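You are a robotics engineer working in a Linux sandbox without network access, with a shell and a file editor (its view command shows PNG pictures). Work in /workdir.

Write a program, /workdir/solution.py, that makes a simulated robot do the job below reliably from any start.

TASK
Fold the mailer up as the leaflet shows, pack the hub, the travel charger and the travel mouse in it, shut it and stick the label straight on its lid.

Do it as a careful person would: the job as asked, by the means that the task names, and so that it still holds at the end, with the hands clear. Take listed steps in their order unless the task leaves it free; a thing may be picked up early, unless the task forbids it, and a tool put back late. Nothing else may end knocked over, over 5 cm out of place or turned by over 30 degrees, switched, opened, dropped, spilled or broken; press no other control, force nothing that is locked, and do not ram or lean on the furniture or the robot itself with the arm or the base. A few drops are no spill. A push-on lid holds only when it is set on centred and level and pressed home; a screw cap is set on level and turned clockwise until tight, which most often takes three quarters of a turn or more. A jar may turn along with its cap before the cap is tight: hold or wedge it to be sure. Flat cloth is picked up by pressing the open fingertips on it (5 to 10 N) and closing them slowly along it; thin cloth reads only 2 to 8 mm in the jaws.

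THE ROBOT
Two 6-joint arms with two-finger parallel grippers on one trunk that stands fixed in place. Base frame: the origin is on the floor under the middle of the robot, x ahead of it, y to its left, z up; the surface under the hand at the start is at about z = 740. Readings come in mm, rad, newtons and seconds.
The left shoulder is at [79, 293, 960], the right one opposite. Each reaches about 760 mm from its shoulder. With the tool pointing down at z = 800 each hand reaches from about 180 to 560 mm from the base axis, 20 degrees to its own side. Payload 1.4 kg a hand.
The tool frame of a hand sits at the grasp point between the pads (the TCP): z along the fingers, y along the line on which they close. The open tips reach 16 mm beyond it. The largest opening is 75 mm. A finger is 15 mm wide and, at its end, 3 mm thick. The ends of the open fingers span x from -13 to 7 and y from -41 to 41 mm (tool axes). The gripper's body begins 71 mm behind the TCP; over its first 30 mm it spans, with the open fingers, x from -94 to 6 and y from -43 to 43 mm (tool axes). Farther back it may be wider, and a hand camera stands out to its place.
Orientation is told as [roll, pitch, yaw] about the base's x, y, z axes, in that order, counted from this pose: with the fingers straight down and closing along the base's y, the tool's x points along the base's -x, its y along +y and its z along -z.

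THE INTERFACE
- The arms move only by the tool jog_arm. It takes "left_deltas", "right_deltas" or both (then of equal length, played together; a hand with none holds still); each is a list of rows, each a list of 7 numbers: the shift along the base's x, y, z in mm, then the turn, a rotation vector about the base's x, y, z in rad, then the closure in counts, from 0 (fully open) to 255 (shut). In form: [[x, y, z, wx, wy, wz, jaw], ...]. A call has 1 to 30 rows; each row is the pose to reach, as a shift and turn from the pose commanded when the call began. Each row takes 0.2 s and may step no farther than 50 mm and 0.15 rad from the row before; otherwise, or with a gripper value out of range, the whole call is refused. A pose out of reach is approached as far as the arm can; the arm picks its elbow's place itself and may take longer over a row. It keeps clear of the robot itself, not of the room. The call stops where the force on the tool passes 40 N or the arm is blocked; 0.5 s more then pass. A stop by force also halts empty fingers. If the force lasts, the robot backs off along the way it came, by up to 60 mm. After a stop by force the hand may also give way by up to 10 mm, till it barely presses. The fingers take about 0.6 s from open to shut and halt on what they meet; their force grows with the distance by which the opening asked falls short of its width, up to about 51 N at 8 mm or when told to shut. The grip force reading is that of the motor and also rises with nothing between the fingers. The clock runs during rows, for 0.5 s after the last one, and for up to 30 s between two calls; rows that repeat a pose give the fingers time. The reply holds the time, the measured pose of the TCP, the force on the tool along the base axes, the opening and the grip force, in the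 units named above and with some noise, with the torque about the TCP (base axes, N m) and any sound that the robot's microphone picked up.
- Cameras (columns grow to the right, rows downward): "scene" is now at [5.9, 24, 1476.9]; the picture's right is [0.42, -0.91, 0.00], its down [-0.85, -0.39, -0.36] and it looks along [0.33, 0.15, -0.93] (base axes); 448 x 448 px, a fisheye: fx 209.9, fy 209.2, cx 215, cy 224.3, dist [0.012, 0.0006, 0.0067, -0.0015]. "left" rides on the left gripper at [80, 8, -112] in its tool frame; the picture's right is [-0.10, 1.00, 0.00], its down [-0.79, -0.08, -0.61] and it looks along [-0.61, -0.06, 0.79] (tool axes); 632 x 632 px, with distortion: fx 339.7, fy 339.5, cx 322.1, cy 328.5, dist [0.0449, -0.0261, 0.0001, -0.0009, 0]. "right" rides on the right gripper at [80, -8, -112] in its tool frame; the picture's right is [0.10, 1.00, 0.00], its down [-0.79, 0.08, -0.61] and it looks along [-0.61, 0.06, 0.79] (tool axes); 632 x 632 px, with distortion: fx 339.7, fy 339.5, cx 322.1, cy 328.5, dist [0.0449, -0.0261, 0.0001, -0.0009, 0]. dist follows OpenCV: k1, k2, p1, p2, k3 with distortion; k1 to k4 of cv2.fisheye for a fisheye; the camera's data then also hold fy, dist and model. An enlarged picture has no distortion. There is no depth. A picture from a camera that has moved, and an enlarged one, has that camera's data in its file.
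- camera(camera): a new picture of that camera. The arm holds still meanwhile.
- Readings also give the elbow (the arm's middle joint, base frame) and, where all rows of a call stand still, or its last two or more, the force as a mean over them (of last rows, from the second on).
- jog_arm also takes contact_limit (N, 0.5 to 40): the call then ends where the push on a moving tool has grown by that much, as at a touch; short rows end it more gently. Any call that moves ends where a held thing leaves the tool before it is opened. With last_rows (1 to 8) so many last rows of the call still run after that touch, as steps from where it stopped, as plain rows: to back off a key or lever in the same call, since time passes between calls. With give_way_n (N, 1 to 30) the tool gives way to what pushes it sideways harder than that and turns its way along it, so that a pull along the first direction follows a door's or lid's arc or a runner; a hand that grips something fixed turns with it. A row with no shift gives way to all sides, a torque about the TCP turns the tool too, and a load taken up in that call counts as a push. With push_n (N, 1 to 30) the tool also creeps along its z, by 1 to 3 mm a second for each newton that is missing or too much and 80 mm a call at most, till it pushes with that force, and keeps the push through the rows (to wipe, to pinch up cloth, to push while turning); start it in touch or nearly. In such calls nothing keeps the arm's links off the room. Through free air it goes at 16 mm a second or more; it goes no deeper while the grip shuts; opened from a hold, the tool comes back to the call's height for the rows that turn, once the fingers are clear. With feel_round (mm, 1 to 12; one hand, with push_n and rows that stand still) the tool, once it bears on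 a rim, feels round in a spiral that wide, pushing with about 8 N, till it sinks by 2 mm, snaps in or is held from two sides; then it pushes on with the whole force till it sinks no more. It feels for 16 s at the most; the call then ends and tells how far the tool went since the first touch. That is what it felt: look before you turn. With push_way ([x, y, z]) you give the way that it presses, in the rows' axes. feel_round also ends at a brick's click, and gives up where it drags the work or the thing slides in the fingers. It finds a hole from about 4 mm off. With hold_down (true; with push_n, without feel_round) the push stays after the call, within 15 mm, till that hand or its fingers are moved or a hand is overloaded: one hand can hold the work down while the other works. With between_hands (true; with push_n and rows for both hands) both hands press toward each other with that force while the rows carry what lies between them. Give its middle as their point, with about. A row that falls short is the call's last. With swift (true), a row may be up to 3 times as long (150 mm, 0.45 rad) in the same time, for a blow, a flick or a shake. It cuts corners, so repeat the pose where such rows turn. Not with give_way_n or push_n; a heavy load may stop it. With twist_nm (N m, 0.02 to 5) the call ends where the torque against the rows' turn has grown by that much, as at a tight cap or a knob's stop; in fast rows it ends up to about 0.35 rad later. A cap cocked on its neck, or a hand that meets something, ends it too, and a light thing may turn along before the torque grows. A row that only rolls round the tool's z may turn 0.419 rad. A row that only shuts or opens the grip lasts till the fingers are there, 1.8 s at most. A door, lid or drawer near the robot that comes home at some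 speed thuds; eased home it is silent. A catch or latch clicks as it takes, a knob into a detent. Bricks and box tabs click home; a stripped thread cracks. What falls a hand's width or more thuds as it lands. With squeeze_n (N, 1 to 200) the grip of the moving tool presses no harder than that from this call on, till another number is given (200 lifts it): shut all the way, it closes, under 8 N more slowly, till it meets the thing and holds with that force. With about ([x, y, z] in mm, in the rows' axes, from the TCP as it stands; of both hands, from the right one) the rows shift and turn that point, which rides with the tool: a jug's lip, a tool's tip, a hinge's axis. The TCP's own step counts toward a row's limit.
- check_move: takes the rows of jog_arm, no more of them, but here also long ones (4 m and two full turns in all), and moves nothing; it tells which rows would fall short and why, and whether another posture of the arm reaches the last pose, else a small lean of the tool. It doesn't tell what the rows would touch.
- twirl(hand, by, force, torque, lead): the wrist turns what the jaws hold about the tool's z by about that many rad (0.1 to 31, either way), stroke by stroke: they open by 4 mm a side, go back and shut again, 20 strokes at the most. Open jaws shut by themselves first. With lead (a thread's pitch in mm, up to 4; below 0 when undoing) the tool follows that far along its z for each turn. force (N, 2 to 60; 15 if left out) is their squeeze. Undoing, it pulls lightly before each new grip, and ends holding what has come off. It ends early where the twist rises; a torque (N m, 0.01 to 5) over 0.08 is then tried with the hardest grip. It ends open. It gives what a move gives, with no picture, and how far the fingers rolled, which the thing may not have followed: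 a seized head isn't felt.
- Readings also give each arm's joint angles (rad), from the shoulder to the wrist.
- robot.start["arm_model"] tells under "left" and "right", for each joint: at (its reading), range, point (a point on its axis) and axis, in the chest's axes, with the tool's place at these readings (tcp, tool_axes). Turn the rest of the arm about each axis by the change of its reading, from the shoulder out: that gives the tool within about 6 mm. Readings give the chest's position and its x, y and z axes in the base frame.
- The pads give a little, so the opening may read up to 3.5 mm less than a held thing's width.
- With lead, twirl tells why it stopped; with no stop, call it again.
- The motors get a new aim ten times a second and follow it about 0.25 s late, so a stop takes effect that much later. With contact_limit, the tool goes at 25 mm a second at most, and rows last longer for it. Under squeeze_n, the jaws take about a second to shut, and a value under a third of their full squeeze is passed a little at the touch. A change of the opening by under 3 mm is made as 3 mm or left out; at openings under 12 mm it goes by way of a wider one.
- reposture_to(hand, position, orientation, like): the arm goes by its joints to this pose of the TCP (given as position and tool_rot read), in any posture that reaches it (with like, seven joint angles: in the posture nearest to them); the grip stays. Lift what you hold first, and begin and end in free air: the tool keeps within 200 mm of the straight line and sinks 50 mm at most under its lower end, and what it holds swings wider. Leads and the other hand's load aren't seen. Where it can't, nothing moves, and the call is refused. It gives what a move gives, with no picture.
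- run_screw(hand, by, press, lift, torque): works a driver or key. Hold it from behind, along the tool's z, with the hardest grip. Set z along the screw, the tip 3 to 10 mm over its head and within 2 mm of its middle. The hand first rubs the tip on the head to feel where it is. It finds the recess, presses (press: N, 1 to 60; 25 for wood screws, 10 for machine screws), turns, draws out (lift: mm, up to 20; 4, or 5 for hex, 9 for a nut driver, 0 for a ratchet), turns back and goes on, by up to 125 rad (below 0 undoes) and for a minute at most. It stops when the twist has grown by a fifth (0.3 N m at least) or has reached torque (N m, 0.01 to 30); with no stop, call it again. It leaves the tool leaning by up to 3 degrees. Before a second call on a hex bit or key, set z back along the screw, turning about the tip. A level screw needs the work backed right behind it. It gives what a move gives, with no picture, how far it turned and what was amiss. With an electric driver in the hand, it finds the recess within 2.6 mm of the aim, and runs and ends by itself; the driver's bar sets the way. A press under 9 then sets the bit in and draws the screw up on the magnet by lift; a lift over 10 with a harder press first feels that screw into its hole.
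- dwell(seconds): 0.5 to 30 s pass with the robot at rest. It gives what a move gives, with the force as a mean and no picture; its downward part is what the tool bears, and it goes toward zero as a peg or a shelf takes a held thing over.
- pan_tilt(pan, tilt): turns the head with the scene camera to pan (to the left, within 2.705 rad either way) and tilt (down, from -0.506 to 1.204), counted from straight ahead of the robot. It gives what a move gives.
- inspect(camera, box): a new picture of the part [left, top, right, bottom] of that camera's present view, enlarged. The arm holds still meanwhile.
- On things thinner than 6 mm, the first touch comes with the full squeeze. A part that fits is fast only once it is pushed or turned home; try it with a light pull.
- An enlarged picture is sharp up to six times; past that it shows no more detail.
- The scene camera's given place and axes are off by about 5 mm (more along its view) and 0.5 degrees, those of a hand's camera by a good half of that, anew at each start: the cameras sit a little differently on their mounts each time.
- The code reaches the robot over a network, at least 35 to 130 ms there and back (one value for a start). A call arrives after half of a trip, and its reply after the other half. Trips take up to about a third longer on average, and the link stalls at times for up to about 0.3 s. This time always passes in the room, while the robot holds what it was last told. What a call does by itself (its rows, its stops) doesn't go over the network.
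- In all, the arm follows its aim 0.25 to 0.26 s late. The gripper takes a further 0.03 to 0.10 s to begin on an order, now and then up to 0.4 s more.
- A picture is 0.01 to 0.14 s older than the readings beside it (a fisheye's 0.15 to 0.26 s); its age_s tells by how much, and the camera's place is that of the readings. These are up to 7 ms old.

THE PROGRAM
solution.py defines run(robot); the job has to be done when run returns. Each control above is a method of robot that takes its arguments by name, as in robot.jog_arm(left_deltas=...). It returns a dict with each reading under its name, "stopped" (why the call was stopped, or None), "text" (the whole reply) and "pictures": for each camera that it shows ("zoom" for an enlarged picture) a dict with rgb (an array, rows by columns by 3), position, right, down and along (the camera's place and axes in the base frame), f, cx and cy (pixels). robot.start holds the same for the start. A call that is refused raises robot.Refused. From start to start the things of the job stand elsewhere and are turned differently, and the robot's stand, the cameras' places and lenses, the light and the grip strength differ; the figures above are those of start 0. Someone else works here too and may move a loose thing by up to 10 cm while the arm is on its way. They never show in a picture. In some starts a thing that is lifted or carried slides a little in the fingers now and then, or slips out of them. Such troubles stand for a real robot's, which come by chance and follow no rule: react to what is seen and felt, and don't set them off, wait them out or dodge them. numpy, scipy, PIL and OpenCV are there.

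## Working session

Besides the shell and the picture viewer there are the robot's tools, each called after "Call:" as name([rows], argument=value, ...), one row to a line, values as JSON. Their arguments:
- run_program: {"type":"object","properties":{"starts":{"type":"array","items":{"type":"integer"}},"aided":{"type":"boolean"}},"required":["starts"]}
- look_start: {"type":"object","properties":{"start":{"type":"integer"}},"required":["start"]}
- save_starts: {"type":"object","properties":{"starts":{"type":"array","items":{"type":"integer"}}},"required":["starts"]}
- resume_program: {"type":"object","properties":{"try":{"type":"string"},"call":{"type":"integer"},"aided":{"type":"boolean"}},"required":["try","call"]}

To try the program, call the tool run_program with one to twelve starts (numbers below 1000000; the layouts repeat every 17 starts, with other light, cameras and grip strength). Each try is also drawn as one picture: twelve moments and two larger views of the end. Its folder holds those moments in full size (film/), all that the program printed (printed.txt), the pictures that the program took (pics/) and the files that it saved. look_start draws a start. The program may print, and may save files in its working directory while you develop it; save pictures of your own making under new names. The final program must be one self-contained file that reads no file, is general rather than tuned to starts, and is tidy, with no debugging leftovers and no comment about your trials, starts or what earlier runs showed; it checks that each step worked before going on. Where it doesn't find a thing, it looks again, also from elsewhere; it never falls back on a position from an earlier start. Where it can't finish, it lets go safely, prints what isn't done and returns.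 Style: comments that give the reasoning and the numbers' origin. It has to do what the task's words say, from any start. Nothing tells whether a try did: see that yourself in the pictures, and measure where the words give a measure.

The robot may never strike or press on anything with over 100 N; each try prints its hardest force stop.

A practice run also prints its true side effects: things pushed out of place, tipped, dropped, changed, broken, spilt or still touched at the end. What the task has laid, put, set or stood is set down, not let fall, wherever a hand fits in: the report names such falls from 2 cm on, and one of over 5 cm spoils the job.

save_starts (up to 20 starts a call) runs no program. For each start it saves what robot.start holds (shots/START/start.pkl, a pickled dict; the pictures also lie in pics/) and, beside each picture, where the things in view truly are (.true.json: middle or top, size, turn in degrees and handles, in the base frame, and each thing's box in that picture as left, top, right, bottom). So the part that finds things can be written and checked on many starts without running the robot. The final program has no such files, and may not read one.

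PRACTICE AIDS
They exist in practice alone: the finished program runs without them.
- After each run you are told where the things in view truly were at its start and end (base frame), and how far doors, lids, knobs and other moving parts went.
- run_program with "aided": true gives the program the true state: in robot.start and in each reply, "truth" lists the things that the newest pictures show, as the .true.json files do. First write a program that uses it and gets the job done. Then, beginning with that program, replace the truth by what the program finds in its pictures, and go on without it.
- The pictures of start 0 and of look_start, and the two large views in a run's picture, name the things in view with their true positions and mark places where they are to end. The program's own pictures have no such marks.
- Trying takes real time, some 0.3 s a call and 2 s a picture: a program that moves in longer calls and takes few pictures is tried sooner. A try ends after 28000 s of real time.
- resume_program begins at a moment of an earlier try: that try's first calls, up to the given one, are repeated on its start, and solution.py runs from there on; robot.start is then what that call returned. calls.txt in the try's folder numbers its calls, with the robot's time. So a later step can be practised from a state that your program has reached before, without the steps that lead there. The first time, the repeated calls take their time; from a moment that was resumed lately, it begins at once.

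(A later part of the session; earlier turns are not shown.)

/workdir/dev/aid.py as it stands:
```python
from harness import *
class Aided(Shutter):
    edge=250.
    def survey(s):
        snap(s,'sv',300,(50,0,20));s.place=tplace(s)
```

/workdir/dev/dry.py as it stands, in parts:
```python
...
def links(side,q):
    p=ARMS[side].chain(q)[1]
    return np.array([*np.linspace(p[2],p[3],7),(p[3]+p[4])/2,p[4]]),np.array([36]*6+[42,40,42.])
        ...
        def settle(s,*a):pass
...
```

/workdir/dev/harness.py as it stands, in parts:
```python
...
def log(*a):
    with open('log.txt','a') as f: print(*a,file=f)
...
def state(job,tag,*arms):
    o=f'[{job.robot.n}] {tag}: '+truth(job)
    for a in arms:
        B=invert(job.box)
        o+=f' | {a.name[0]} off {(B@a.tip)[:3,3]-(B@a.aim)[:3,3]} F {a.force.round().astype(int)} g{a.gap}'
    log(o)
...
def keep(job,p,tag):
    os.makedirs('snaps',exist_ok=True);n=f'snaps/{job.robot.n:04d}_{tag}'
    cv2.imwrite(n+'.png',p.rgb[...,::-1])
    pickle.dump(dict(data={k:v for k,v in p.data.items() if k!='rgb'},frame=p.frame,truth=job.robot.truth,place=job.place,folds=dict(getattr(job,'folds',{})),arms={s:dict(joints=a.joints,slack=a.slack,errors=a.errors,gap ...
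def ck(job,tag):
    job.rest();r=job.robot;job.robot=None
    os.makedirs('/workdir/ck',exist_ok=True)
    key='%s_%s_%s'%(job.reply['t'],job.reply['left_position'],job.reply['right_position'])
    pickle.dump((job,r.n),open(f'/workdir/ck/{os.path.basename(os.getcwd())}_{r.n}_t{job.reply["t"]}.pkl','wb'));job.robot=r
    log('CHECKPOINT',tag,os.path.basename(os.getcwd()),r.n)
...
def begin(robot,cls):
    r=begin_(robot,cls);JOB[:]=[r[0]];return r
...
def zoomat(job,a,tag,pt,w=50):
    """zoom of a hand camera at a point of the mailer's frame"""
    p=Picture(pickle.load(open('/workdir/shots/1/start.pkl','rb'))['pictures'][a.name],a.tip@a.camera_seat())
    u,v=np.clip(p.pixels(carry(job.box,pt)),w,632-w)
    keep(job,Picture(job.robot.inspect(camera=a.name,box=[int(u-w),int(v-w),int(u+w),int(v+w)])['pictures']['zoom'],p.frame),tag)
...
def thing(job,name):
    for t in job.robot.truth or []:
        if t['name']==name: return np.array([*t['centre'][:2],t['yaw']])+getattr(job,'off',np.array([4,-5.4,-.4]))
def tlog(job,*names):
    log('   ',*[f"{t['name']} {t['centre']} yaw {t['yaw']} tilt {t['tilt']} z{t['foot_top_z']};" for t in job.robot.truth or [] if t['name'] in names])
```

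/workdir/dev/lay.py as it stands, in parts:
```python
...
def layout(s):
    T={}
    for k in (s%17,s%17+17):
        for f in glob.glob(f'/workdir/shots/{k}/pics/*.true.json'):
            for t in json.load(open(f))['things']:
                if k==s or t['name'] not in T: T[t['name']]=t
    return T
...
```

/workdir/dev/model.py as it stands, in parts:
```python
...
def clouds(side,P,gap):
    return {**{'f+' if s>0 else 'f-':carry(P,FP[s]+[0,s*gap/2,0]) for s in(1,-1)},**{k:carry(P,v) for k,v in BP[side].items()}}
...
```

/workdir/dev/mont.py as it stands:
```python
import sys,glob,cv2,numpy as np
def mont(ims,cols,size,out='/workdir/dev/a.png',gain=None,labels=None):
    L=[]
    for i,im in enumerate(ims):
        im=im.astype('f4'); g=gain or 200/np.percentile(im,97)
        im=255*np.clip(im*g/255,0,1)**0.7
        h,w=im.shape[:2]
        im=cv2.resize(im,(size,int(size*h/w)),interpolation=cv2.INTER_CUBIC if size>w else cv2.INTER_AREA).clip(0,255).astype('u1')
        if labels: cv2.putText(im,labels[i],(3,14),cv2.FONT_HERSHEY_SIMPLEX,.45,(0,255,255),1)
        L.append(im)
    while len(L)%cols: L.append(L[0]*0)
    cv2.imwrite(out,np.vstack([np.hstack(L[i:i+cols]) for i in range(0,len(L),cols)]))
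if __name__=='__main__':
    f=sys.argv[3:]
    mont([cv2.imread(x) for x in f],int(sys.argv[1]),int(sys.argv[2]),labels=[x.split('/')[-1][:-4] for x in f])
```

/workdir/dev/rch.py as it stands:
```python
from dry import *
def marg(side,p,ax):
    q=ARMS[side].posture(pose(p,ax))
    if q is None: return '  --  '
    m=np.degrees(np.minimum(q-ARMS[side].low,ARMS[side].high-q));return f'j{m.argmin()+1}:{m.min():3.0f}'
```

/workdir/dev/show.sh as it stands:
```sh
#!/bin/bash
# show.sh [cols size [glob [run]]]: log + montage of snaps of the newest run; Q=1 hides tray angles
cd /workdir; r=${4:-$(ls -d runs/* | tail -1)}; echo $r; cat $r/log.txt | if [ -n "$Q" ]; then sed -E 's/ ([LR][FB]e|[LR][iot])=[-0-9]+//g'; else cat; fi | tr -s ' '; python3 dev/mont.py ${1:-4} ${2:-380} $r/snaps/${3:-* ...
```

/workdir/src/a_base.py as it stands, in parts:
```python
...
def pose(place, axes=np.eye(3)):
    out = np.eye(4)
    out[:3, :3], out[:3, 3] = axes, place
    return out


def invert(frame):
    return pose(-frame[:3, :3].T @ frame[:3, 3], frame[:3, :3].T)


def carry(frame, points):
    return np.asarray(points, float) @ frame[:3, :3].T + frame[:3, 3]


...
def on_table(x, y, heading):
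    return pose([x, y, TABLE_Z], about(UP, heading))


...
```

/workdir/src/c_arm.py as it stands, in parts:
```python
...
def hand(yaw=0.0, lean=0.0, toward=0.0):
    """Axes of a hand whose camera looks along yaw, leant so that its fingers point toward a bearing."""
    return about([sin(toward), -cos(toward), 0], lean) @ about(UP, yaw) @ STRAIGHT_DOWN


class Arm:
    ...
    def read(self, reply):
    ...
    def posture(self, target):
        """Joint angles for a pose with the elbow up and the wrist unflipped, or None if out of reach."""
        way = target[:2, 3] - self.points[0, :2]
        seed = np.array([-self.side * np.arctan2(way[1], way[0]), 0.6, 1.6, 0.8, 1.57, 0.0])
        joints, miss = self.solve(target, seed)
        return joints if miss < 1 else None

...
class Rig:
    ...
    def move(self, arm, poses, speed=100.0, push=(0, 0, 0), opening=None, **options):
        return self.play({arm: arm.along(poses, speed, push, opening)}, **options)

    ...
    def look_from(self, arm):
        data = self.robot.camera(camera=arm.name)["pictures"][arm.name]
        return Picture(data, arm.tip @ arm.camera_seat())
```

Call:
resume_program(try="065_start1", call=323, aided=true)

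```text
start 1: the program ran to its end; ended at 576 s after 10 calls; force stops 0; side effects: none; picture: runs/066_start1/film.png
truly, at the start (base frame, mm): mailer middle [419.0, 37.0, 741.0], turned -91.0 degrees; hub middle [558.0, 265.0, 748.0], turned -106.0 degrees; mailer inside top [423.0, 37.0, 743.0], turned -91.0 degrees; travel charger middle [346.0, -248.0, 751.0], turned -26.0 degrees; travel mouse middle [473.0, 427.0, 752.0], turned -119.0 degrees; label middle [657.0, -173.0, 815.0], turned -52.0 degrees; mailer right front ear middle [333.0, -86.0, 741.0], turned to -0.0 degrees (shut 90.0, open 0.0); mailer right wall top middle [416.0, -127.0, 741.0], turned to 0.0 degrees (shut 90.0, open 0.0); mailer right outer wall middle [417.0, -95.0, 741.0], turned to -0.0 degrees (shut 90.0, open 0.0); mailer right inner wall middle [416.0, -158.0, 741.0], turned to 0.0 degrees (shut 90.0, open 0.0); mailer left front ear middle [337.0, 163.0, 741.0], turned to -0.0 degrees (shut 90.0, open 0.0); mailer front wall middle [334.0, 39.0, 741.0], turned to 0.0 degrees (shut 90.0, open 0.0); mailer left outer wall middle [421.0, 169.0, 741.0], turned to -0.0 degrees (shut 90.0, open 0.0); mailer left wall top middle [421.0, 201.0, 741.0], turned to 0.0 degrees (shut 90.0, open 0.0); mailer left inner wall middle [421.0, 232.0, 741.0], turned to 0.0 degrees (shut 90.0, open 0.0); mailer right back ear middle [500.0, -89.0, 741.0], turned to 0.0 degrees (shut 90.0, open 0.0)
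truly, at the end (base frame, mm): mailer middle [350.0, -11.0, 741.0], turned -87.0 degrees; hub middle [558.0, 265.0, 748.0], turned -106.0 degrees; travel charger middle [349.0, -255.0, 751.0], turned -3.0 degrees; travel mouse middle [473.0, 427.0, 752.0], turned -119.0 degrees; label middle [657.0, -165.0, 815.0], turned -57.0 degrees; mailer left wall top middle [345.0, 89.0, 799.0], turned to 80.5 degrees (shut 90.0, open 0.0); mailer left front ear middle [313.0, 87.0, 769.0], turned to 89.5 degrees (shut 90.0, open 0.0); mailer left outer wall middle [345.0, 92.0, 770.0], turned to 89.6 degrees (shut 90.0, open 0.0); mailer left inner wall middle [345.0, 85.0, 772.0], turned to 98.6 degrees (shut 90.0, open 0.0); mailer left lid wing middle [345.0, 81.0, 775.0], turned to 88.9 degrees (shut 90.0, open 0.0); label feeder middle [688.0, -144.0, 777.0], turned -57.0 degrees; mailer lid middle [350.0, -11.0, 796.0], turned to 91.1 degrees (shut 90.0, open 0.0); mailer front wall middle [293.0, -14.0, 770.0], turned to 89.1 degrees (shut 90.0, open 0.0); mailer tuck flap middle [296.0, -14.0, 769.0], turned to 88.5 degrees (shut 90.0, open 0.0); mailer right wall top middle [355.0, -111.0, 799.0], turned to 81.1 degrees (shut 90.0, open 0.0); mailer back wall middle [406.0, -8.0, 770.0], turned to 91.3 degrees (shut 90.0, open 0.0)
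truly, parts that move: mailer right front ear turns from 90 (shut) to 0 (open) degrees: -0 at the start, -0 to -0 on the way, -0 at the end; mailer right wall top turns from 90 (shut) to 0 (open) degrees: 0 at the start, 0 to 81.1 on the way, 81.1 at the end; mailer right outer wall turns from 90 (shut) to 0 (open) degrees: -0 at the start, -0 to 89.6 on the way, 89.6 at the end; mailer right inner wall turns from 90 (shut) to 0 (open) degrees: 0 at the start, 0 to 98.1 on the way, 98.1 at the end; mailer left front ear turns from 90 (shut) to 0 (open) degrees: -0 at the start, -0 to 89.5 on the way, 89.5 at the end; mailer front wall turns from 90 (shut) to 0 (open) degrees: 0 at the start, 0 to 90.2 on the way, 89.1 at the end; mailer left outer wall turns from 90 (shut) to 0 (open) degrees: -0 at the start, -0 to 89.6 on the way, 89.6 at the end; mailer left wall top turns from 90 (shut) to 0 (open) degrees: 0 at the start, 0 to 80.5 on the way, 80.5 at the end
```

```bash
cd /workdir && Q=1 dev/show.sh 3 460
```

```text
runs/066_start1
RESUMED /workdir/ck/065_start1_323_t572.0.pkl 572.0
[324] sv: box 350,-11,741 h3 B~91 Lw=89 Rw=89
EXC Stuck("the right hand can't reach [ 585. -219. 802.]") [('sol', 10), ('c_a', 225), ('c_a', 143)]
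[333] exc: box 350,-11,741 h3 B~91 F=89 Lw=89 lid=91 tuck=88
[333] exc: box 350,-11,741 h3 B~91 F=89 Lw=89 lid=91 tuck=88 | l off [-0.6 -2.1 0.4] F [2 0 0] g0.0 | r off [-0.9 -0.8 -1.5] F [-2 0 0] g74.9
[array([-40.9, 209.6, 110.4]), array([ 220.9, -213.6, 108.5])]
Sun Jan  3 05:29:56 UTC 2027
```

View /workdir/dev/a.png

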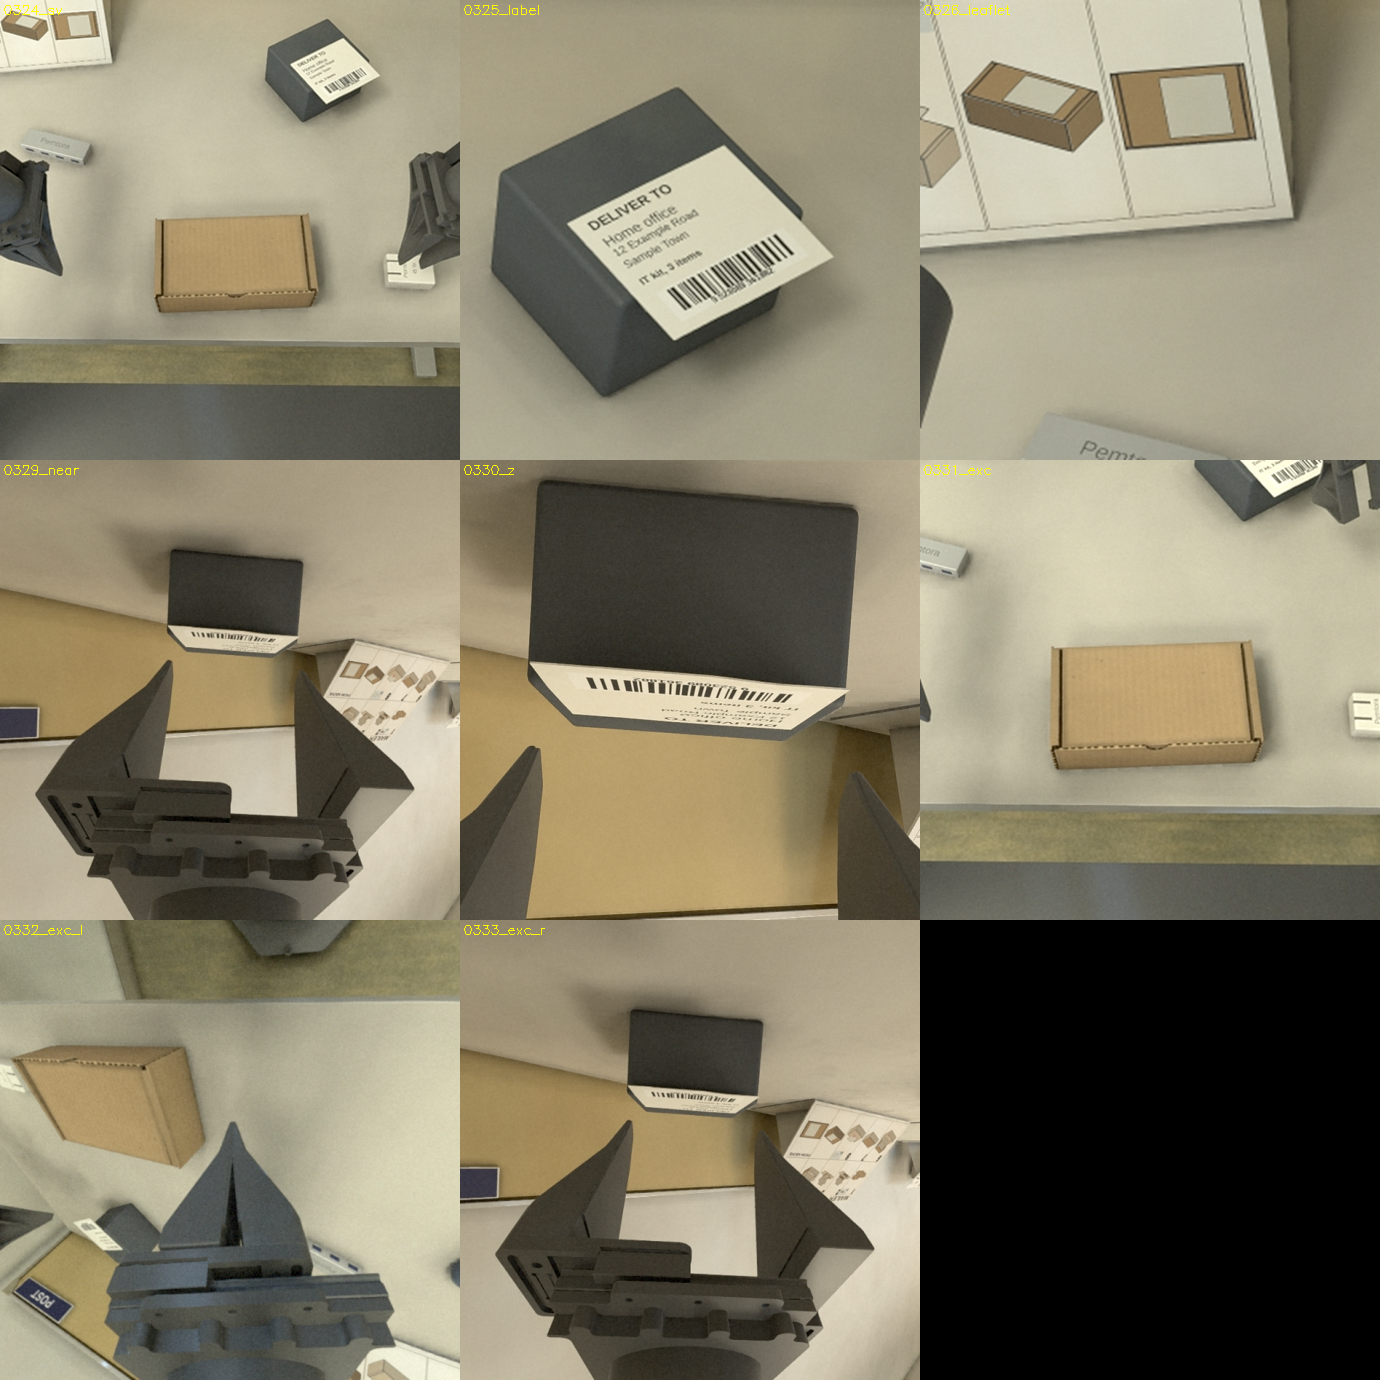

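```bash
cd /workdir/dev && cat > t16.py <<'E'
from rch import *
from lay import layout
def best(side,p,tw,yw):
    for lean in range(90,10,-4):
        P=pose(p,hand(tw+yw,lean,tw));q=ARMS[side].posture(P)
        if q is None: continue
        m=np.degrees(np.minimum(q-ARMS[side].low,ARMS[side].high-q)).min()
        c=np.vstack(list(clouds(side,P,30).values()));l,r=links(side,q)
        pl=min(np.maximum(c[:,0]-158,np.maximum(c[:,2]-855,790-c[:,2])).min(),(np.maximum(l[:,0]-158,l[:,2]-855)-r).min())
        if m>5 and pl>15: return lean
    return 0
print('rel',list(range(-90,91,30)))
for s in range(17):
    l=layout(s)['label'];h=l['yaw']+90;p=np.array(l['centre'])-33*np.array([cos(h),sin(h),0])
    print(s,p[:2].round(),h,'R+',[best(RIGHT,p,h+d,90) for d in range(-90,91,30)],'R-',[best(RIGHT,p,h+d,-90) for d in range(-90,91,30)],'L',[best(LEFT,p,h+d,-90) for d in (-60,-30,0)])
for x in (320,360,400,450):
    p=np.array([x,-25,800]);print('box',x,'R+',[best(RIGHT,p,d,90) for d in range(-90,91,30)],'R-',[best(RIGHT,p,d,-90) for d in range(-90,91,30)])
E
python3 t16.py
```

```text
rel [-90, -60, -30, 0, 30, 60, 90]
0 [ 499. -347.] -15.0 R+ [26, 82, 82, 70, 70, 0, 0] R- [0, 0, 74, 66, 74, 86, 62] L [82, 0, 0]
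1 [ 631. -193.] 38.0 R+ [90, 90, 82, 82, 90, 0, 0] R- [90, 86, 82, 90, 90, 0, 0] L [0, 0, 0]
2 [ 457. -454.] 19.0 R+ [86, 74, 66, 0, 0, 0, 0] R- [0, 66, 70, 82, 82, 30, 14] L [0, 0, 0]
3 [ 362. -399.] -22.0 R+ [58, 86, 74, 50, 18, 0, 0] R- [0, 0, 0, 46, 62, 78, 66] L [90, 0, 0]
4 [ 465. -240.] -29.0 R+ [18, 38, 82, 82, 66, 66, 0] R- [0, 0, 0, 0, 66, 74, 86] L [90, 90, 90]
5 [ 482. -233.] -7.0 R+ [22, 74, 86, 70, 66, 0, 0] R- [0, 0, 0, 66, 70, 82, 78] L [90, 90, 0]
6 [ 614. -364.] -28.0 R+ [0, 0, 90, 86, 78, 82, 0] R- [0, 0, 86, 78, 82, 90, 0] L [0, 0, 0]
7 [ 597. -371.] 3.0 R+ [0, 90, 82, 78, 82, 0, 0] R- [0, 86, 78, 82, 90, 0, 0] L [0, 0, 0]
8 [ 355. -402.] 9.0 R+ [82, 74, 46, 0, 0, 0, 0] R- [0, 0, 46, 62, 70, 66, 42] L [0, 0, 0]
9 [ 480. -441.] -31.0 R+ [22, 78, 82, 70, 66, 0, 0] R- [0, 0, 78, 66, 74, 86, 70] L [0, 0, 0]
10 [ 644. -376.] 17.0 R+ [0, 90, 86, 82, 90, 0, 0] R- [0, 86, 82, 90, 90, 0, 0] L [0, 0, 0]
11 [ 431. -390.] -28.0 R+ [38, 78, 82, 66, 62, 0, 0] R- [0, 0, 0, 62, 66, 82, 74] L [0, 0, 0]
12 [ 400. -455.] -12.0 R+ [74, 82, 66, 62, 0, 0, 0] R- [0, 0, 62, 66, 74, 78, 42] L [0, 0, 0]
13 [ 561. -191.] -34.0 R+ [0, 0, 0, 90, 78, 74, 82] R- [0, 0, 0, 82, 74, 78, 90] L [90, 90, 90]
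14 [ 595. -417.] -6.0 R+ [0, 90, 86, 78, 82, 0, 0] R- [0, 86, 78, 78, 90, 82, 0] L [0, 0, 0]
15 [ 567. -356.] 4.0 R+ [0, 90, 78, 74, 82, 0, 0] R- [0, 82, 74, 78, 86, 78, 0] L [0, 0, 0]
16 [ 616. -348.] -32.0 R+ [0, 0, 90, 86, 78, 82, 90] R- [0, 0, 90, 82, 82, 90, 86] L [0, 0, 0]
box 320 R+ [22, 38, 54, 50, 50, 58, 0] R- [0, 0, 0, 0, 46, 50, 82]
box 360 R+ [18, 34, 66, 58, 58, 62, 0] R- [0, 0, 0, 0, 62, 70, 82]
box 400 R+ [14, 30, 82, 62, 62, 66, 0] R- [0, 0, 0, 0, 66, 74, 86]
box 450 R+ [0, 0, 78, 82, 70, 70, 86] R- [0, 0, 0, 74, 70, 78, 90]
```

```bash
cd /workdir && cat > solution.py <<'E'
import sys;sys.path.insert(0,'/workdir/dev')
from aid import *
@safe
def run(robot):
    j,fresh=begin(robot,Aided);L,R=j.arms[LEFT],j.arms[RIGHT]
    j.survey();l=thing(j,'label');F=on_table(*l[:2],l[2]+90)
    def see(t):
        c=carry(invert(j.box),R.tip[:3,3]+30*R.tip[:3,2]*[1,1,.5])
        zoomat(j,L,t,c,100);tlog(j,'label','label feeder');keep(j,j.look_from(R),t);state(j,t,R)
    j.move(L,[pose([470,0,870],hand(-55,30,-55))],150,opening=75)
    ax=hand(90,58,0)
    def at(x,z): return F@pose((x,0,z),ax)
    j.move(R,[at(-90,105),at(-60,80),at(-35,74)],150,opening=22);j.settle(R);see('at')
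    j.move(R,[at(-33,73)]*4,opening=0);see('shut')
    j.move(R,[at(-30,90)],40);see('up15')
    j.move(R,[at(-20,115)],40);see('up40')
    j.move(R,[at(-20,160)],40);see('up85')
    ck(j,'label')
E
```

```text
(no output)
```

Call:
resume_program(try="065_start1", call=323, aided=true)

```text
start 1: the program ran to its end; ended at 586 s after 12 calls; force stops 1, the hardest at 43 N; side effects: kit label is still touched; picture: runs/067_start1/film.png
truly, at the start (base frame, mm): mailer middle [419.0, 37.0, 741.0], turned -91.0 degrees; hub middle [558.0, 265.0, 748.0], turned -106.0 degrees; mailer inside top [423.0, 37.0, 743.0], turned -91.0 degrees; travel charger middle [346.0, -248.0, 751.0], turned -26.0 degrees; travel mouse middle [473.0, 427.0, 752.0], turned -119.0 degrees; label middle [657.0, -173.0, 815.0], turned -52.0 degrees; mailer right front ear middle [333.0, -86.0, 741.0], turned to -0.0 degrees (shut 90.0, open 0.0); mailer right wall top middle [416.0, -127.0, 741.0], turned to 0.0 degrees (shut 90.0, open 0.0); mailer right outer wall middle [417.0, -95.0, 741.0], turned to -0.0 degrees (shut 90.0, open 0.0); mailer right inner wall middle [416.0, -158.0, 741.0], turned to 0.0 degrees (shut 90.0, open 0.0); mailer left front ear middle [337.0, 163.0, 741.0], turned to -0.0 degrees (shut 90.0, open 0.0); mailer front wall middle [334.0, 39.0, 741.0], turned to 0.0 degrees (shut 90.0, open 0.0); mailer left outer wall middle [421.0, 169.0, 741.0], turned to -0.0 degrees (shut 90.0, open 0.0); mailer left wall top middle [421.0, 201.0, 741.0], turned to 0.0 degrees (shut 90.0, open 0.0); mailer left inner wall middle [421.0, 232.0, 741.0], turned to 0.0 degrees (shut 90.0, open 0.0); mailer right back ear middle [500.0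, -89.0, 741.0], turned to 0.0 degrees (shut 90.0, open 0.0)
truly, at the end (base frame, mm): mailer middle [350.0, -11.0, 741.0], turned -87.0 degrees; hub middle [558.0, 265.0, 748.0], turned -106.0 degrees; mailer inside top [354.0, -11.0, 743.0], turned -87.0 degrees; travel charger middle [349.0, -255.0, 751.0], turned -3.0 degrees; label middle [660.0, -164.0, 823.0], turned -56.0 degrees; label feeder middle [691.0, -143.0, 777.0], turned -56.0 degrees; mailer back wall middle [406.0, -8.0, 770.0], turned to 91.3 degrees (shut 90.0, open 0.0); mailer lid middle [350.0, -11.0, 796.0], turned to 91.1 degrees (shut 90.0, open 0.0); mailer left wall top middle [345.0, 89.0, 799.0], turned to 80.5 degrees (shut 90.0, open 0.0); mailer left lid wing middle [345.0, 81.0, 775.0], turned to 88.9 degrees (shut 90.0, open 0.0); mailer left inner wall middle [345.0, 85.0, 772.0], turned to 98.6 degrees (shut 90.0, open 0.0); mailer left outer wall middle [345.0, 92.0, 770.0], turned to 89.6 degrees (shut 90.0, open 0.0); mailer right wall top middle [355.0, -111.0, 799.0], turned to 81.1 degrees (shut 90.0, open 0.0); mailer right lid wing middle [355.0, -103.0, 775.0], turned to 88.9 degrees (shut 90.0, open 0.0); mailer right inner wall middle [355.0, -107.0, 772.0], turned to 98.1 degrees (shut 90.0, open 0.0); mailer right outer wall middle [355.0, -114.0, 770.0], turned to 89.6 degrees (shut 90.0, open 0.0)
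truly, parts that move: mailer right front ear turns from 90 (shut) to 0 (open) degrees: -0 at the start, -0 to -0 on the way, -0 at the end; mailer right wall top turns from 90 (shut) to 0 (open) degrees: 0 at the start, 0 to 81.1 on the way, 81.1 at the end; mailer right outer wall turns from 90 (shut) to 0 (open) degrees: -0 at the start, -0 to 89.6 on the way, 89.6 at the end; mailer right inner wall turns from 90 (shut) to 0 (open) degrees: 0 at the start, 0 to 98.1 on the way, 98.1 at the end; mailer left front ear turns from 90 (shut) to 0 (open) degrees: -0 at the start, -0 to -0 on the way, -0 at the end; mailer front wall turns from 90 (shut) to 0 (open) degrees: 0 at the start, 0 to 89.1 on the way, 89.1 at the end; mailer left outer wall turns from 90 (shut) to 0 (open) degrees: -0 at the start, -0 to 89.6 on the way, 89.6 at the end; mailer left wall top turns from 90 (shut) to 0 (open) degrees: 0 at the start, 0 to 80.5 on the way, 80.5 at the end
```

```bash
cd /workdir && Q=1 dev/show.sh 4 360
```

```text
runs/067_start1
RESUMED /workdir/ck/065_start1_323_t572.0.pkl 572.0
[324] sv: box 350,-11,741 h3 F=89 Lw=89 Rw=89 lid=91 tuck=88
 label [657.0, -165.0, 815.0] yaw -57.0 tilt 0 z[814.0, 816.0]; label feeder [688.0, -144.0, 777.0] yaw -57.0 tilt 0 z[740.0, 815.0];
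[329] at: box 350,-11,741 h3 B=91 Lw=89 lid=91 tuck=88 | r off [ 1. -0.1 0.5] F [-2 0 2] g21.1
 # 330 stopped in row 3 (right hand): the force on the tool passed its limit at 43 N (the readings are from after the stop); the commanded pose is now the measured one
EXC Stuck('a move ended early: stopped in row 3 (right hand): the force on the tool passed its limit at 43 N (the readings are from after the stop); the commanded pose is now the measured one') [('sol', 14), ('c_a', 225), ('c_a', 219)]
[335] exc: box 350,-11,741 h3 B=91 Lw=89 Rw=89 lid=91
[335] exc: box 350,-11,741 h3 B=91 Lw=89 Rw=89 lid=91 | l off [0.3 0.5 0.1] F [0 1 0] g74.9 | r off [ 0.1 -0.7 0.3] F [-4 -1 3] g0.0
[array([115.3, 11.2, 130.4]), array([ 274.6, -184.5, 83.5])]
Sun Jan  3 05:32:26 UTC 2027
```

View /workdir/dev/a.png

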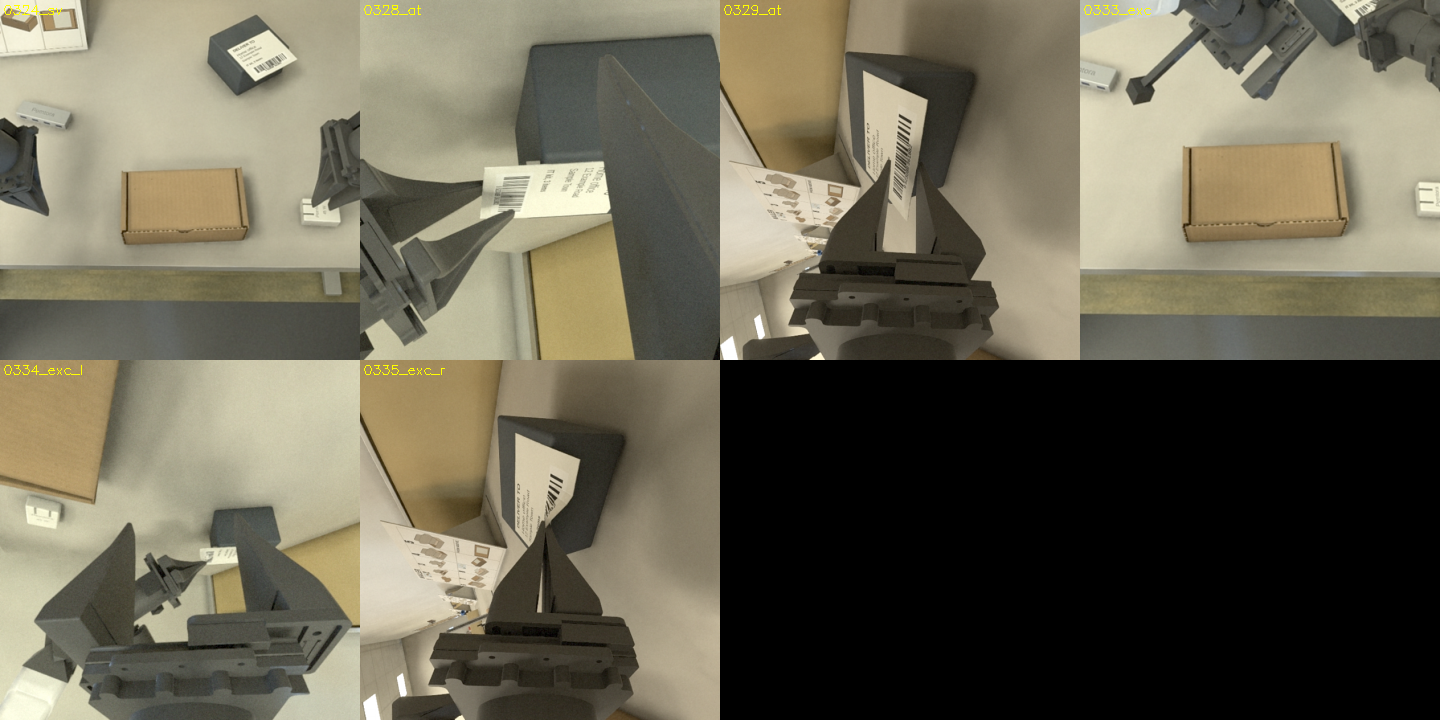

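```bash
cd /workdir && python3 - <<'E'
s=open('solution.py').read()
s=s.replace("j.move(R,[at(-33,73)]*4,opening=0);see('shut')","""try: j.move(R,[at(-33,74)]*2,opening=0,squeeze_n=7)
    except Stuck: pass
    see('shut')""")
s=s.replace("pose([470,0,870],hand(-55,30,-55))","pose([490,-20,870],hand(-55,48,-55))")
open('solution.py','w').write(s)
E
```

```text
(no output)
```

Call:
resume_program(try="065_start1", call=323, aided=true)

```text
start 1: the program ran to its end; ended at 591 s after 19 calls; force stops 0; side effects: kit label is still touched; picture: runs/068_start1/film.png
truly, at the start (base frame, mm): mailer middle [419.0, 37.0, 741.0], turned -91.0 degrees; hub middle [558.0, 265.0, 748.0], turned -106.0 degrees; mailer inside top [423.0, 37.0, 743.0], turned -91.0 degrees; travel charger middle [346.0, -248.0, 751.0], turned -26.0 degrees; travel mouse middle [473.0, 427.0, 752.0], turned -119.0 degrees; label middle [657.0, -173.0, 815.0], turned -52.0 degrees; mailer right front ear middle [333.0, -86.0, 741.0], turned to -0.0 degrees (shut 90.0, open 0.0); mailer right wall top middle [416.0, -127.0, 741.0], turned to 0.0 degrees (shut 90.0, open 0.0); mailer right outer wall middle [417.0, -95.0, 741.0], turned to -0.0 degrees (shut 90.0, open 0.0); mailer right inner wall middle [416.0, -158.0, 741.0], turned to 0.0 degrees (shut 90.0, open 0.0); mailer left front ear middle [337.0, 163.0, 741.0], turned to -0.0 degrees (shut 90.0, open 0.0); mailer front wall middle [334.0, 39.0, 741.0], turned to 0.0 degrees (shut 90.0, open 0.0); mailer left outer wall middle [421.0, 169.0, 741.0], turned to -0.0 degrees (shut 90.0, open 0.0); mailer left wall top middle [421.0, 201.0, 741.0], turned to 0.0 degrees (shut 90.0, open 0.0); mailer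 left inner wall middle [421.0, 232.0, 741.0], turned to 0.0 degrees (shut 90.0, open 0.0); mailer right back ear middle [500.0, -89.0, 741.0], turned to 0.0 degrees (shut 90.0, open 0.0)
truly, at the end (base frame, mm): mailer middle [350.0, -11.0, 741.0], turned -87.0 degrees; hub middle [558.0, 265.0, 748.0], turned -106.0 degrees; travel charger middle [349.0, -255.0, 751.0], turned -3.0 degrees; travel mouse middle [473.0, 427.0, 752.0], turned -119.0 degrees; label middle [635.0, -167.0, 838.0], turned -59.0 degrees; label feeder middle [661.0, -151.0, 786.0], turned -59.0 degrees; mailer back wall middle [406.0, -8.0, 770.0], turned to 91.3 degrees (shut 90.0, open 0.0); mailer lid middle [350.0, -11.0, 796.0], turned to 91.1 degrees (shut 90.0, open 0.0); mailer left wall top middle [345.0, 89.0, 799.0], turned to 80.5 degrees (shut 90.0, open 0.0); mailer right wall top middle [355.0, -111.0, 799.0], turned to 81.1 degrees (shut 90.0, open 0.0); mailer left lid wing middle [345.0, 81.0, 775.0], turned to 88.9 degrees (shut 90.0, open 0.0); mailer right lid wing middle [355.0, -103.0, 775.0], turned to 88.9 degrees (shut 90.0, open 0.0); mailer left inner wall middle [345.0, 85.0, 772.0], turned to 98.6 degrees (shut 90.0, open 0.0); mailer right inner wall middle [355.0, -107.0, 772.0], turned to 98.1 degrees (shut 90.0, open 0.0); mailer left outer wall middle [345.0, 92.0, 770.0], turned to 89.6 degrees (shut 90.0, open 0.0); mailer right outer wall middle [355.0, -114.0, 770.0], turned to 89.6 degrees (shut 90.0, open 0.0)
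truly, parts that move: mailer right front ear turns from 90 (shut) to 0 (open) degrees: -0 at the start, -0 to -0 on the way, -0 at the end; mailer right wall top turns from 90 (shut) to 0 (open) degrees: 0 at the start, 0 to 81.1 on the way, 81.1 at the end; mailer right outer wall turns from 90 (shut) to 0 (open) degrees: -0 at the start, -0 to 89.6 on the way, 89.6 at the end; mailer right inner wall turns from 90 (shut) to 0 (open) degrees: 0 at the start, 0 to 98.1 on the way, 98.1 at the end; mailer left front ear turns from 90 (shut) to 0 (open) degrees: -0 at the start, -0 to -0 on the way, -0 at the end; mailer front wall turns from 90 (shut) to 0 (open) degrees: 0 at the start, 0 to 89.1 on the way, 89.1 at the end; mailer left outer wall turns from 90 (shut) to 0 (open) degrees: -0 at the start, -0 to 89.6 on the way, 89.6 at the end; mailer left wall top turns from 90 (shut) to 0 (open) degrees: 0 at the start, 0 to 80.5 on the way, 80.5 at the end
```

```bash
cd /workdir && Q=1 dev/show.sh 4 360 '*[tp0-9]'
```

```text
runs/068_start1
RESUMED /workdir/ck/065_start1_323_t572.0.pkl 572.0
[324] sv: box 350,-11,741 h3 F=89 Lw=89 Rw=89 lid=91 tuck=88
 label [657.0, -165.0, 815.0] yaw -57.0 tilt 0 z[814.0, 816.0]; label feeder [688.0, -144.0, 777.0] yaw -57.0 tilt 0 z[740.0, 815.0];
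[329] at: box 350,-11,741 h3 B=91 Lw=89 lid=91 tuck=88 | r off [-0.1 0.1 1.1] F [-3 -1 2] g21.1
 label [658.0, -164.0, 823.0] yaw -57.0 tilt 0 z[814.0, 831.0]; label feeder [689.0, -144.0, 777.0] yaw -57.0 tilt 0 z[740.0, 815.0];
[332] shut: box 350,-11,741 h3 B=91 Lw=89 lid=91 tuck=88 | r off [2.2 0.6 7.3] F [-8 -3 7] g0.3
 label [656.0, -165.0, 823.0] yaw -57.0 tilt 0 z[814.0, 832.0]; label feeder [688.0, -144.0, 777.0] yaw -57.0 tilt 0 z[740.0, 815.0];
[335] up15: box 350,-11,741 h3 B=91 Lw=89 lid=91 tuck=88 | r off [-1.6 -1.3 -5.6] F [ 8 1 -6] g0.3
 label [652.0, -166.0, 824.0] yaw -57.0 tilt 0 z[814.0, 834.0]; label feeder [684.0, -145.0, 777.0] yaw -57.0 tilt 0 z[740.0, 815.0];
[338] up40: box 350,-11,741 h3 B=91 Lw=89 lid=91 tuck=88 | r off [-12.9 -5.5 -26.9] F [ 4 1 -10] g0.5
 label [635.0, -167.0, 838.0] yaw -59.0 tilt 9 z[822.0, 853.0]; label feeder [661.0, -151.0, 786.0] yaw -59.0 tilt 9 z[740.0, 832.0];
[341] up85: box 350,-11,741 h3 B=91 Lw=89 Rw=89 lid=91 | r off [-28.6 -6. -50.9] F [ 2 1 -14] g0.5
CHECKPOINT label 068_start1 342
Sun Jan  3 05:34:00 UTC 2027
```

View /workdir/dev/a.png

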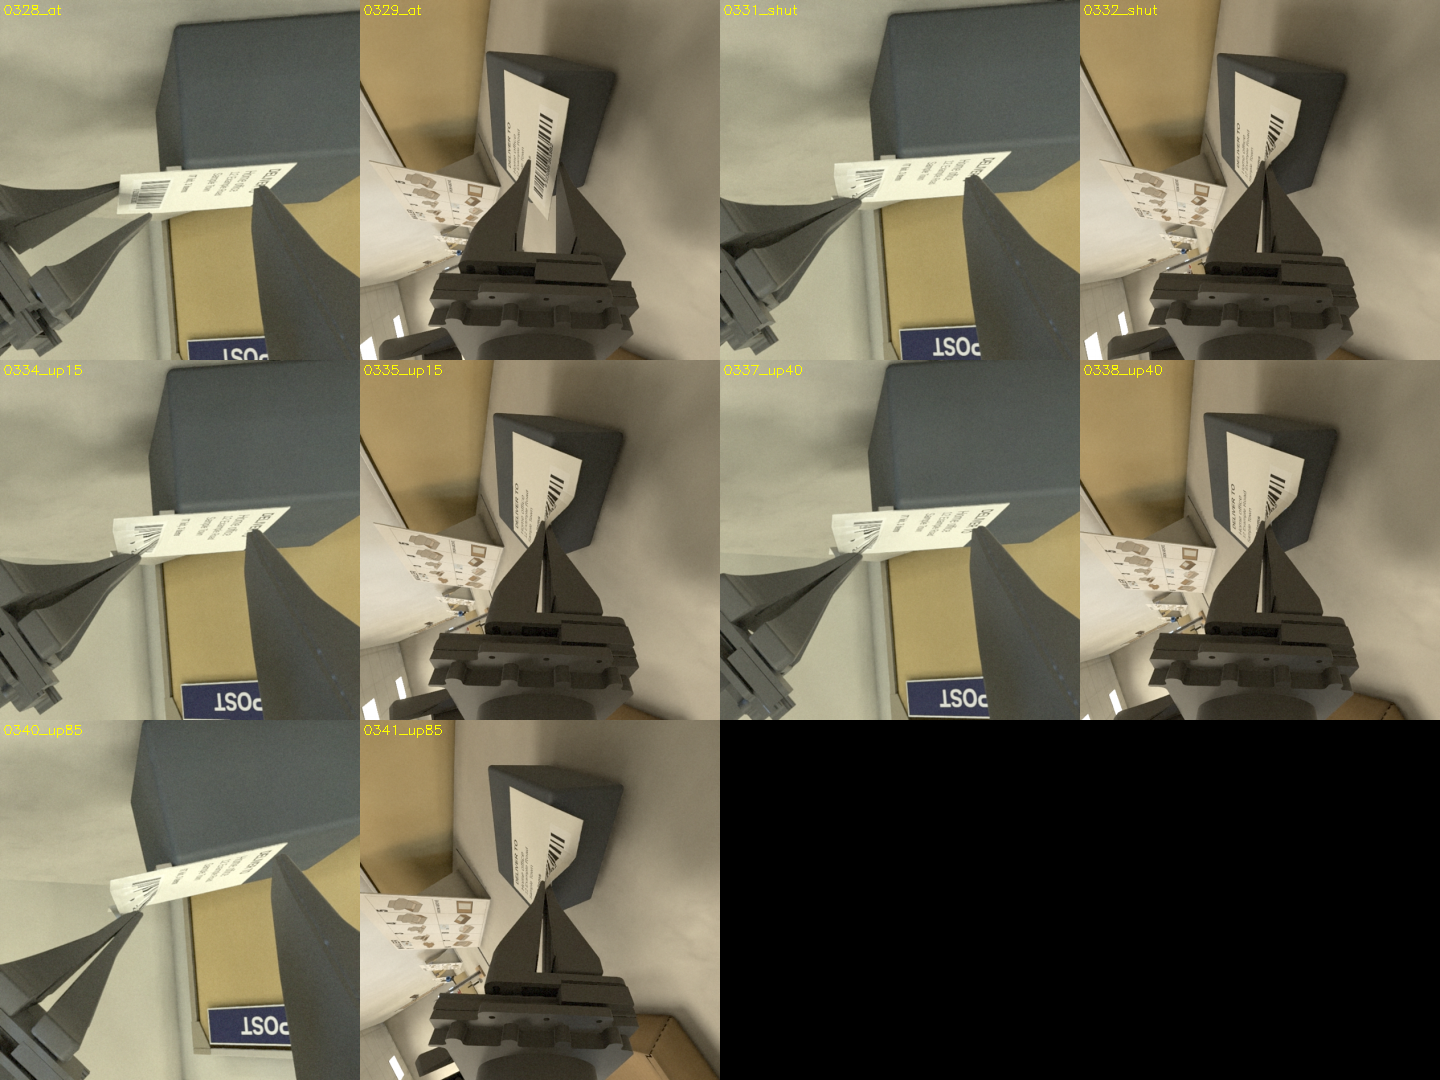

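```bash
cd /workdir && python3 - <<'E'
import cv2,numpy as np
r='runs/068_start1/snaps/'
def c(f,x,y,w):
    im=cv2.imread(r+f+'.png');s=im.shape[0];x,y,w=int(x*s),int(y*s),int(w*s)
    return cv2.resize(im[y-w:y+w,x-w:x+w],(480,480),interpolation=cv2.INTER_CUBIC)
cv2.imwrite('dev/a.png',np.vstack([np.hstack([c('0328_at',.45,.52,.22),c('0331_shut',.45,.52,.22),c('0340_up85',.45,.47,.22)]),np.hstack([c('0329_at',.5,.4,.2),c('0332_shut',.5,.4,.2),c('0341_up85',.5,.4,.2)])]))
E
tail -22 runs/068_start1/calls.txt | cut -c1-200
```

```text
321 570.9 s dwell
322 570.9 s inspect
323 572.0 s dwell
324 572.1 s inspect
325 574.7 s jog_arm
326 581.3 s jog_arm
327 582.9 s jog_arm
328 583.0 s inspect
329 583.1 s camera
330 584.4 s jog_arm
331 584.5 s inspect
332 584.5 s camera
333 585.7 s jog_arm
334 585.8 s inspect
335 585.9 s camera
336 587.3 s jog_arm
337 587.4 s inspect
338 587.5 s camera
339 589.3 s jog_arm
340 589.4 s inspect
341 589.4 s camera
342 590.5 s dwell
```

View /workdir/dev/a.png

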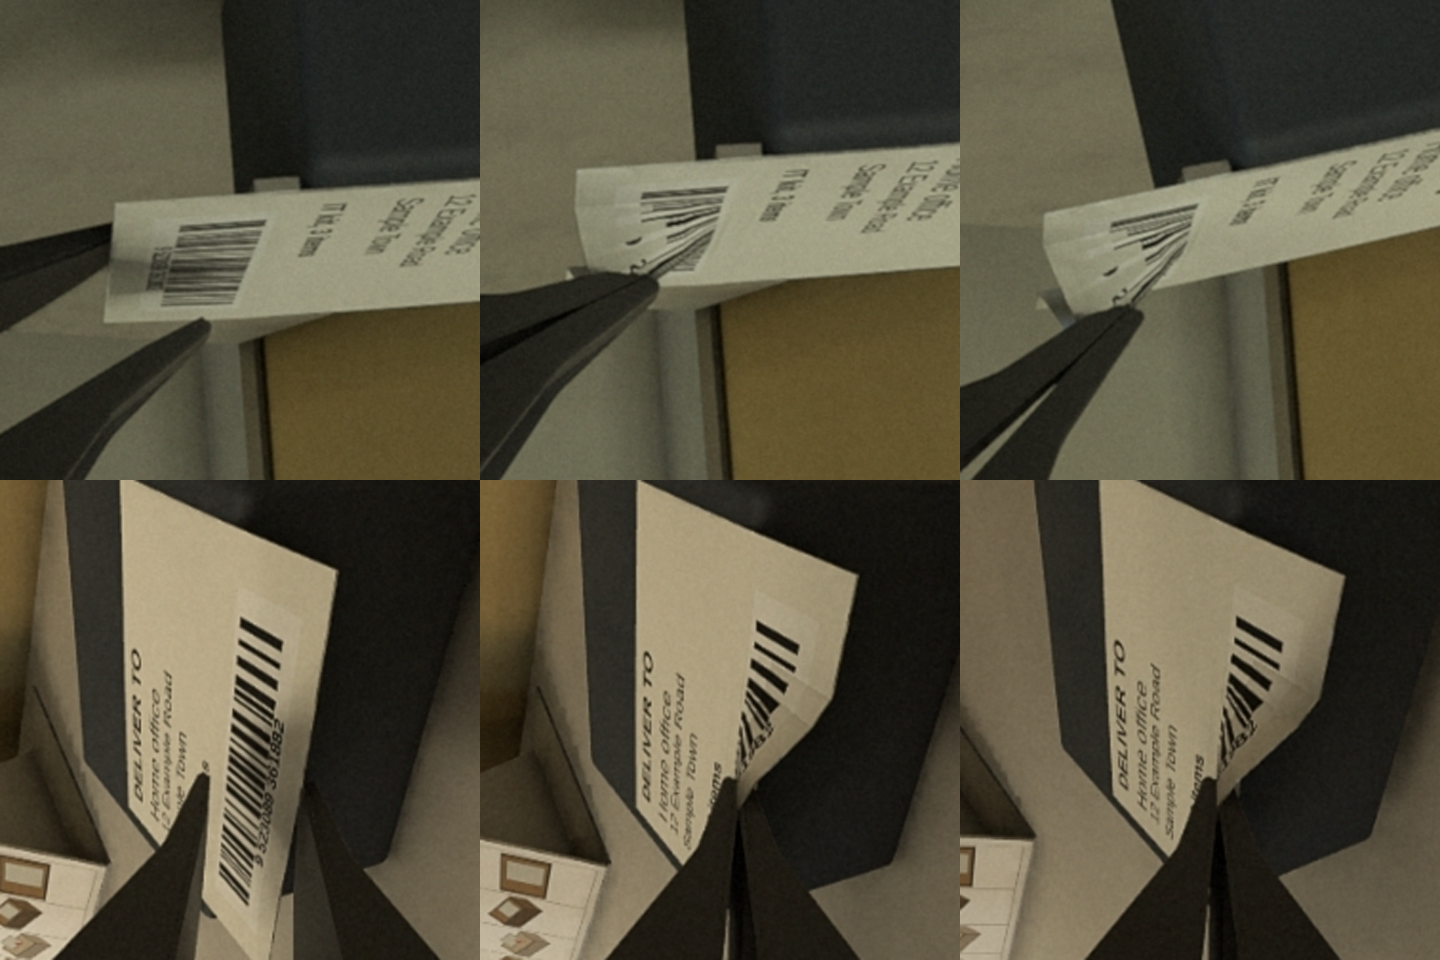

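```bash
cd /workdir && cat > solution.py <<'E'
import sys;sys.path.insert(0,'/workdir/dev')
from aid import *
@safe
def run(robot):
    j,fresh=begin(robot,Aided);L,R=j.arms[LEFT],j.arms[RIGHT]
    j.survey();l=thing(j,'label');F=on_table(*l[:2],l[2]+90)
    def see(t):
        keep(j,j.look_from(R),t);tlog(j,'label','label feeder');log(t,(invert(F)@R.tip)[:3,3],R.force@F[:3,:3],R.gap,j.reply['right_grasp_force'])
    def at(tilt,r=14,lean=None): return F@pose((-15-r*cos(tilt),0,75.5+r*sin(tilt)),hand(90,90-tilt if lean is None else lean,0))
    j.move(R,[at(25,70),at(14,45),at(14,15)],150,opening=22);j.settle(R);see('at')
    j.move(R,[at(14,15)]*2,opening=0,squeeze_n=7);see('shut');log(j.reply['text'])
    ck(j,'pinched')
    j.move(R,[at(14,15)]*2,opening=0,squeeze_n=30);see('shut')
    for f in (3,6,10,14):
        j.move(R,[at(14,15)]*2,push=-f*F[:3,0]);see(f'pull{f}')
    for t in (14,50,85):
        j.move(R,[at(t,15)]*2,push=3*UP);see(f'tilt{t}')
    j.move(R,[at(85,15)]*2,push=8*UP+4*F[:3,0]);see(f'peel')
E
```

```text
(no output)
```

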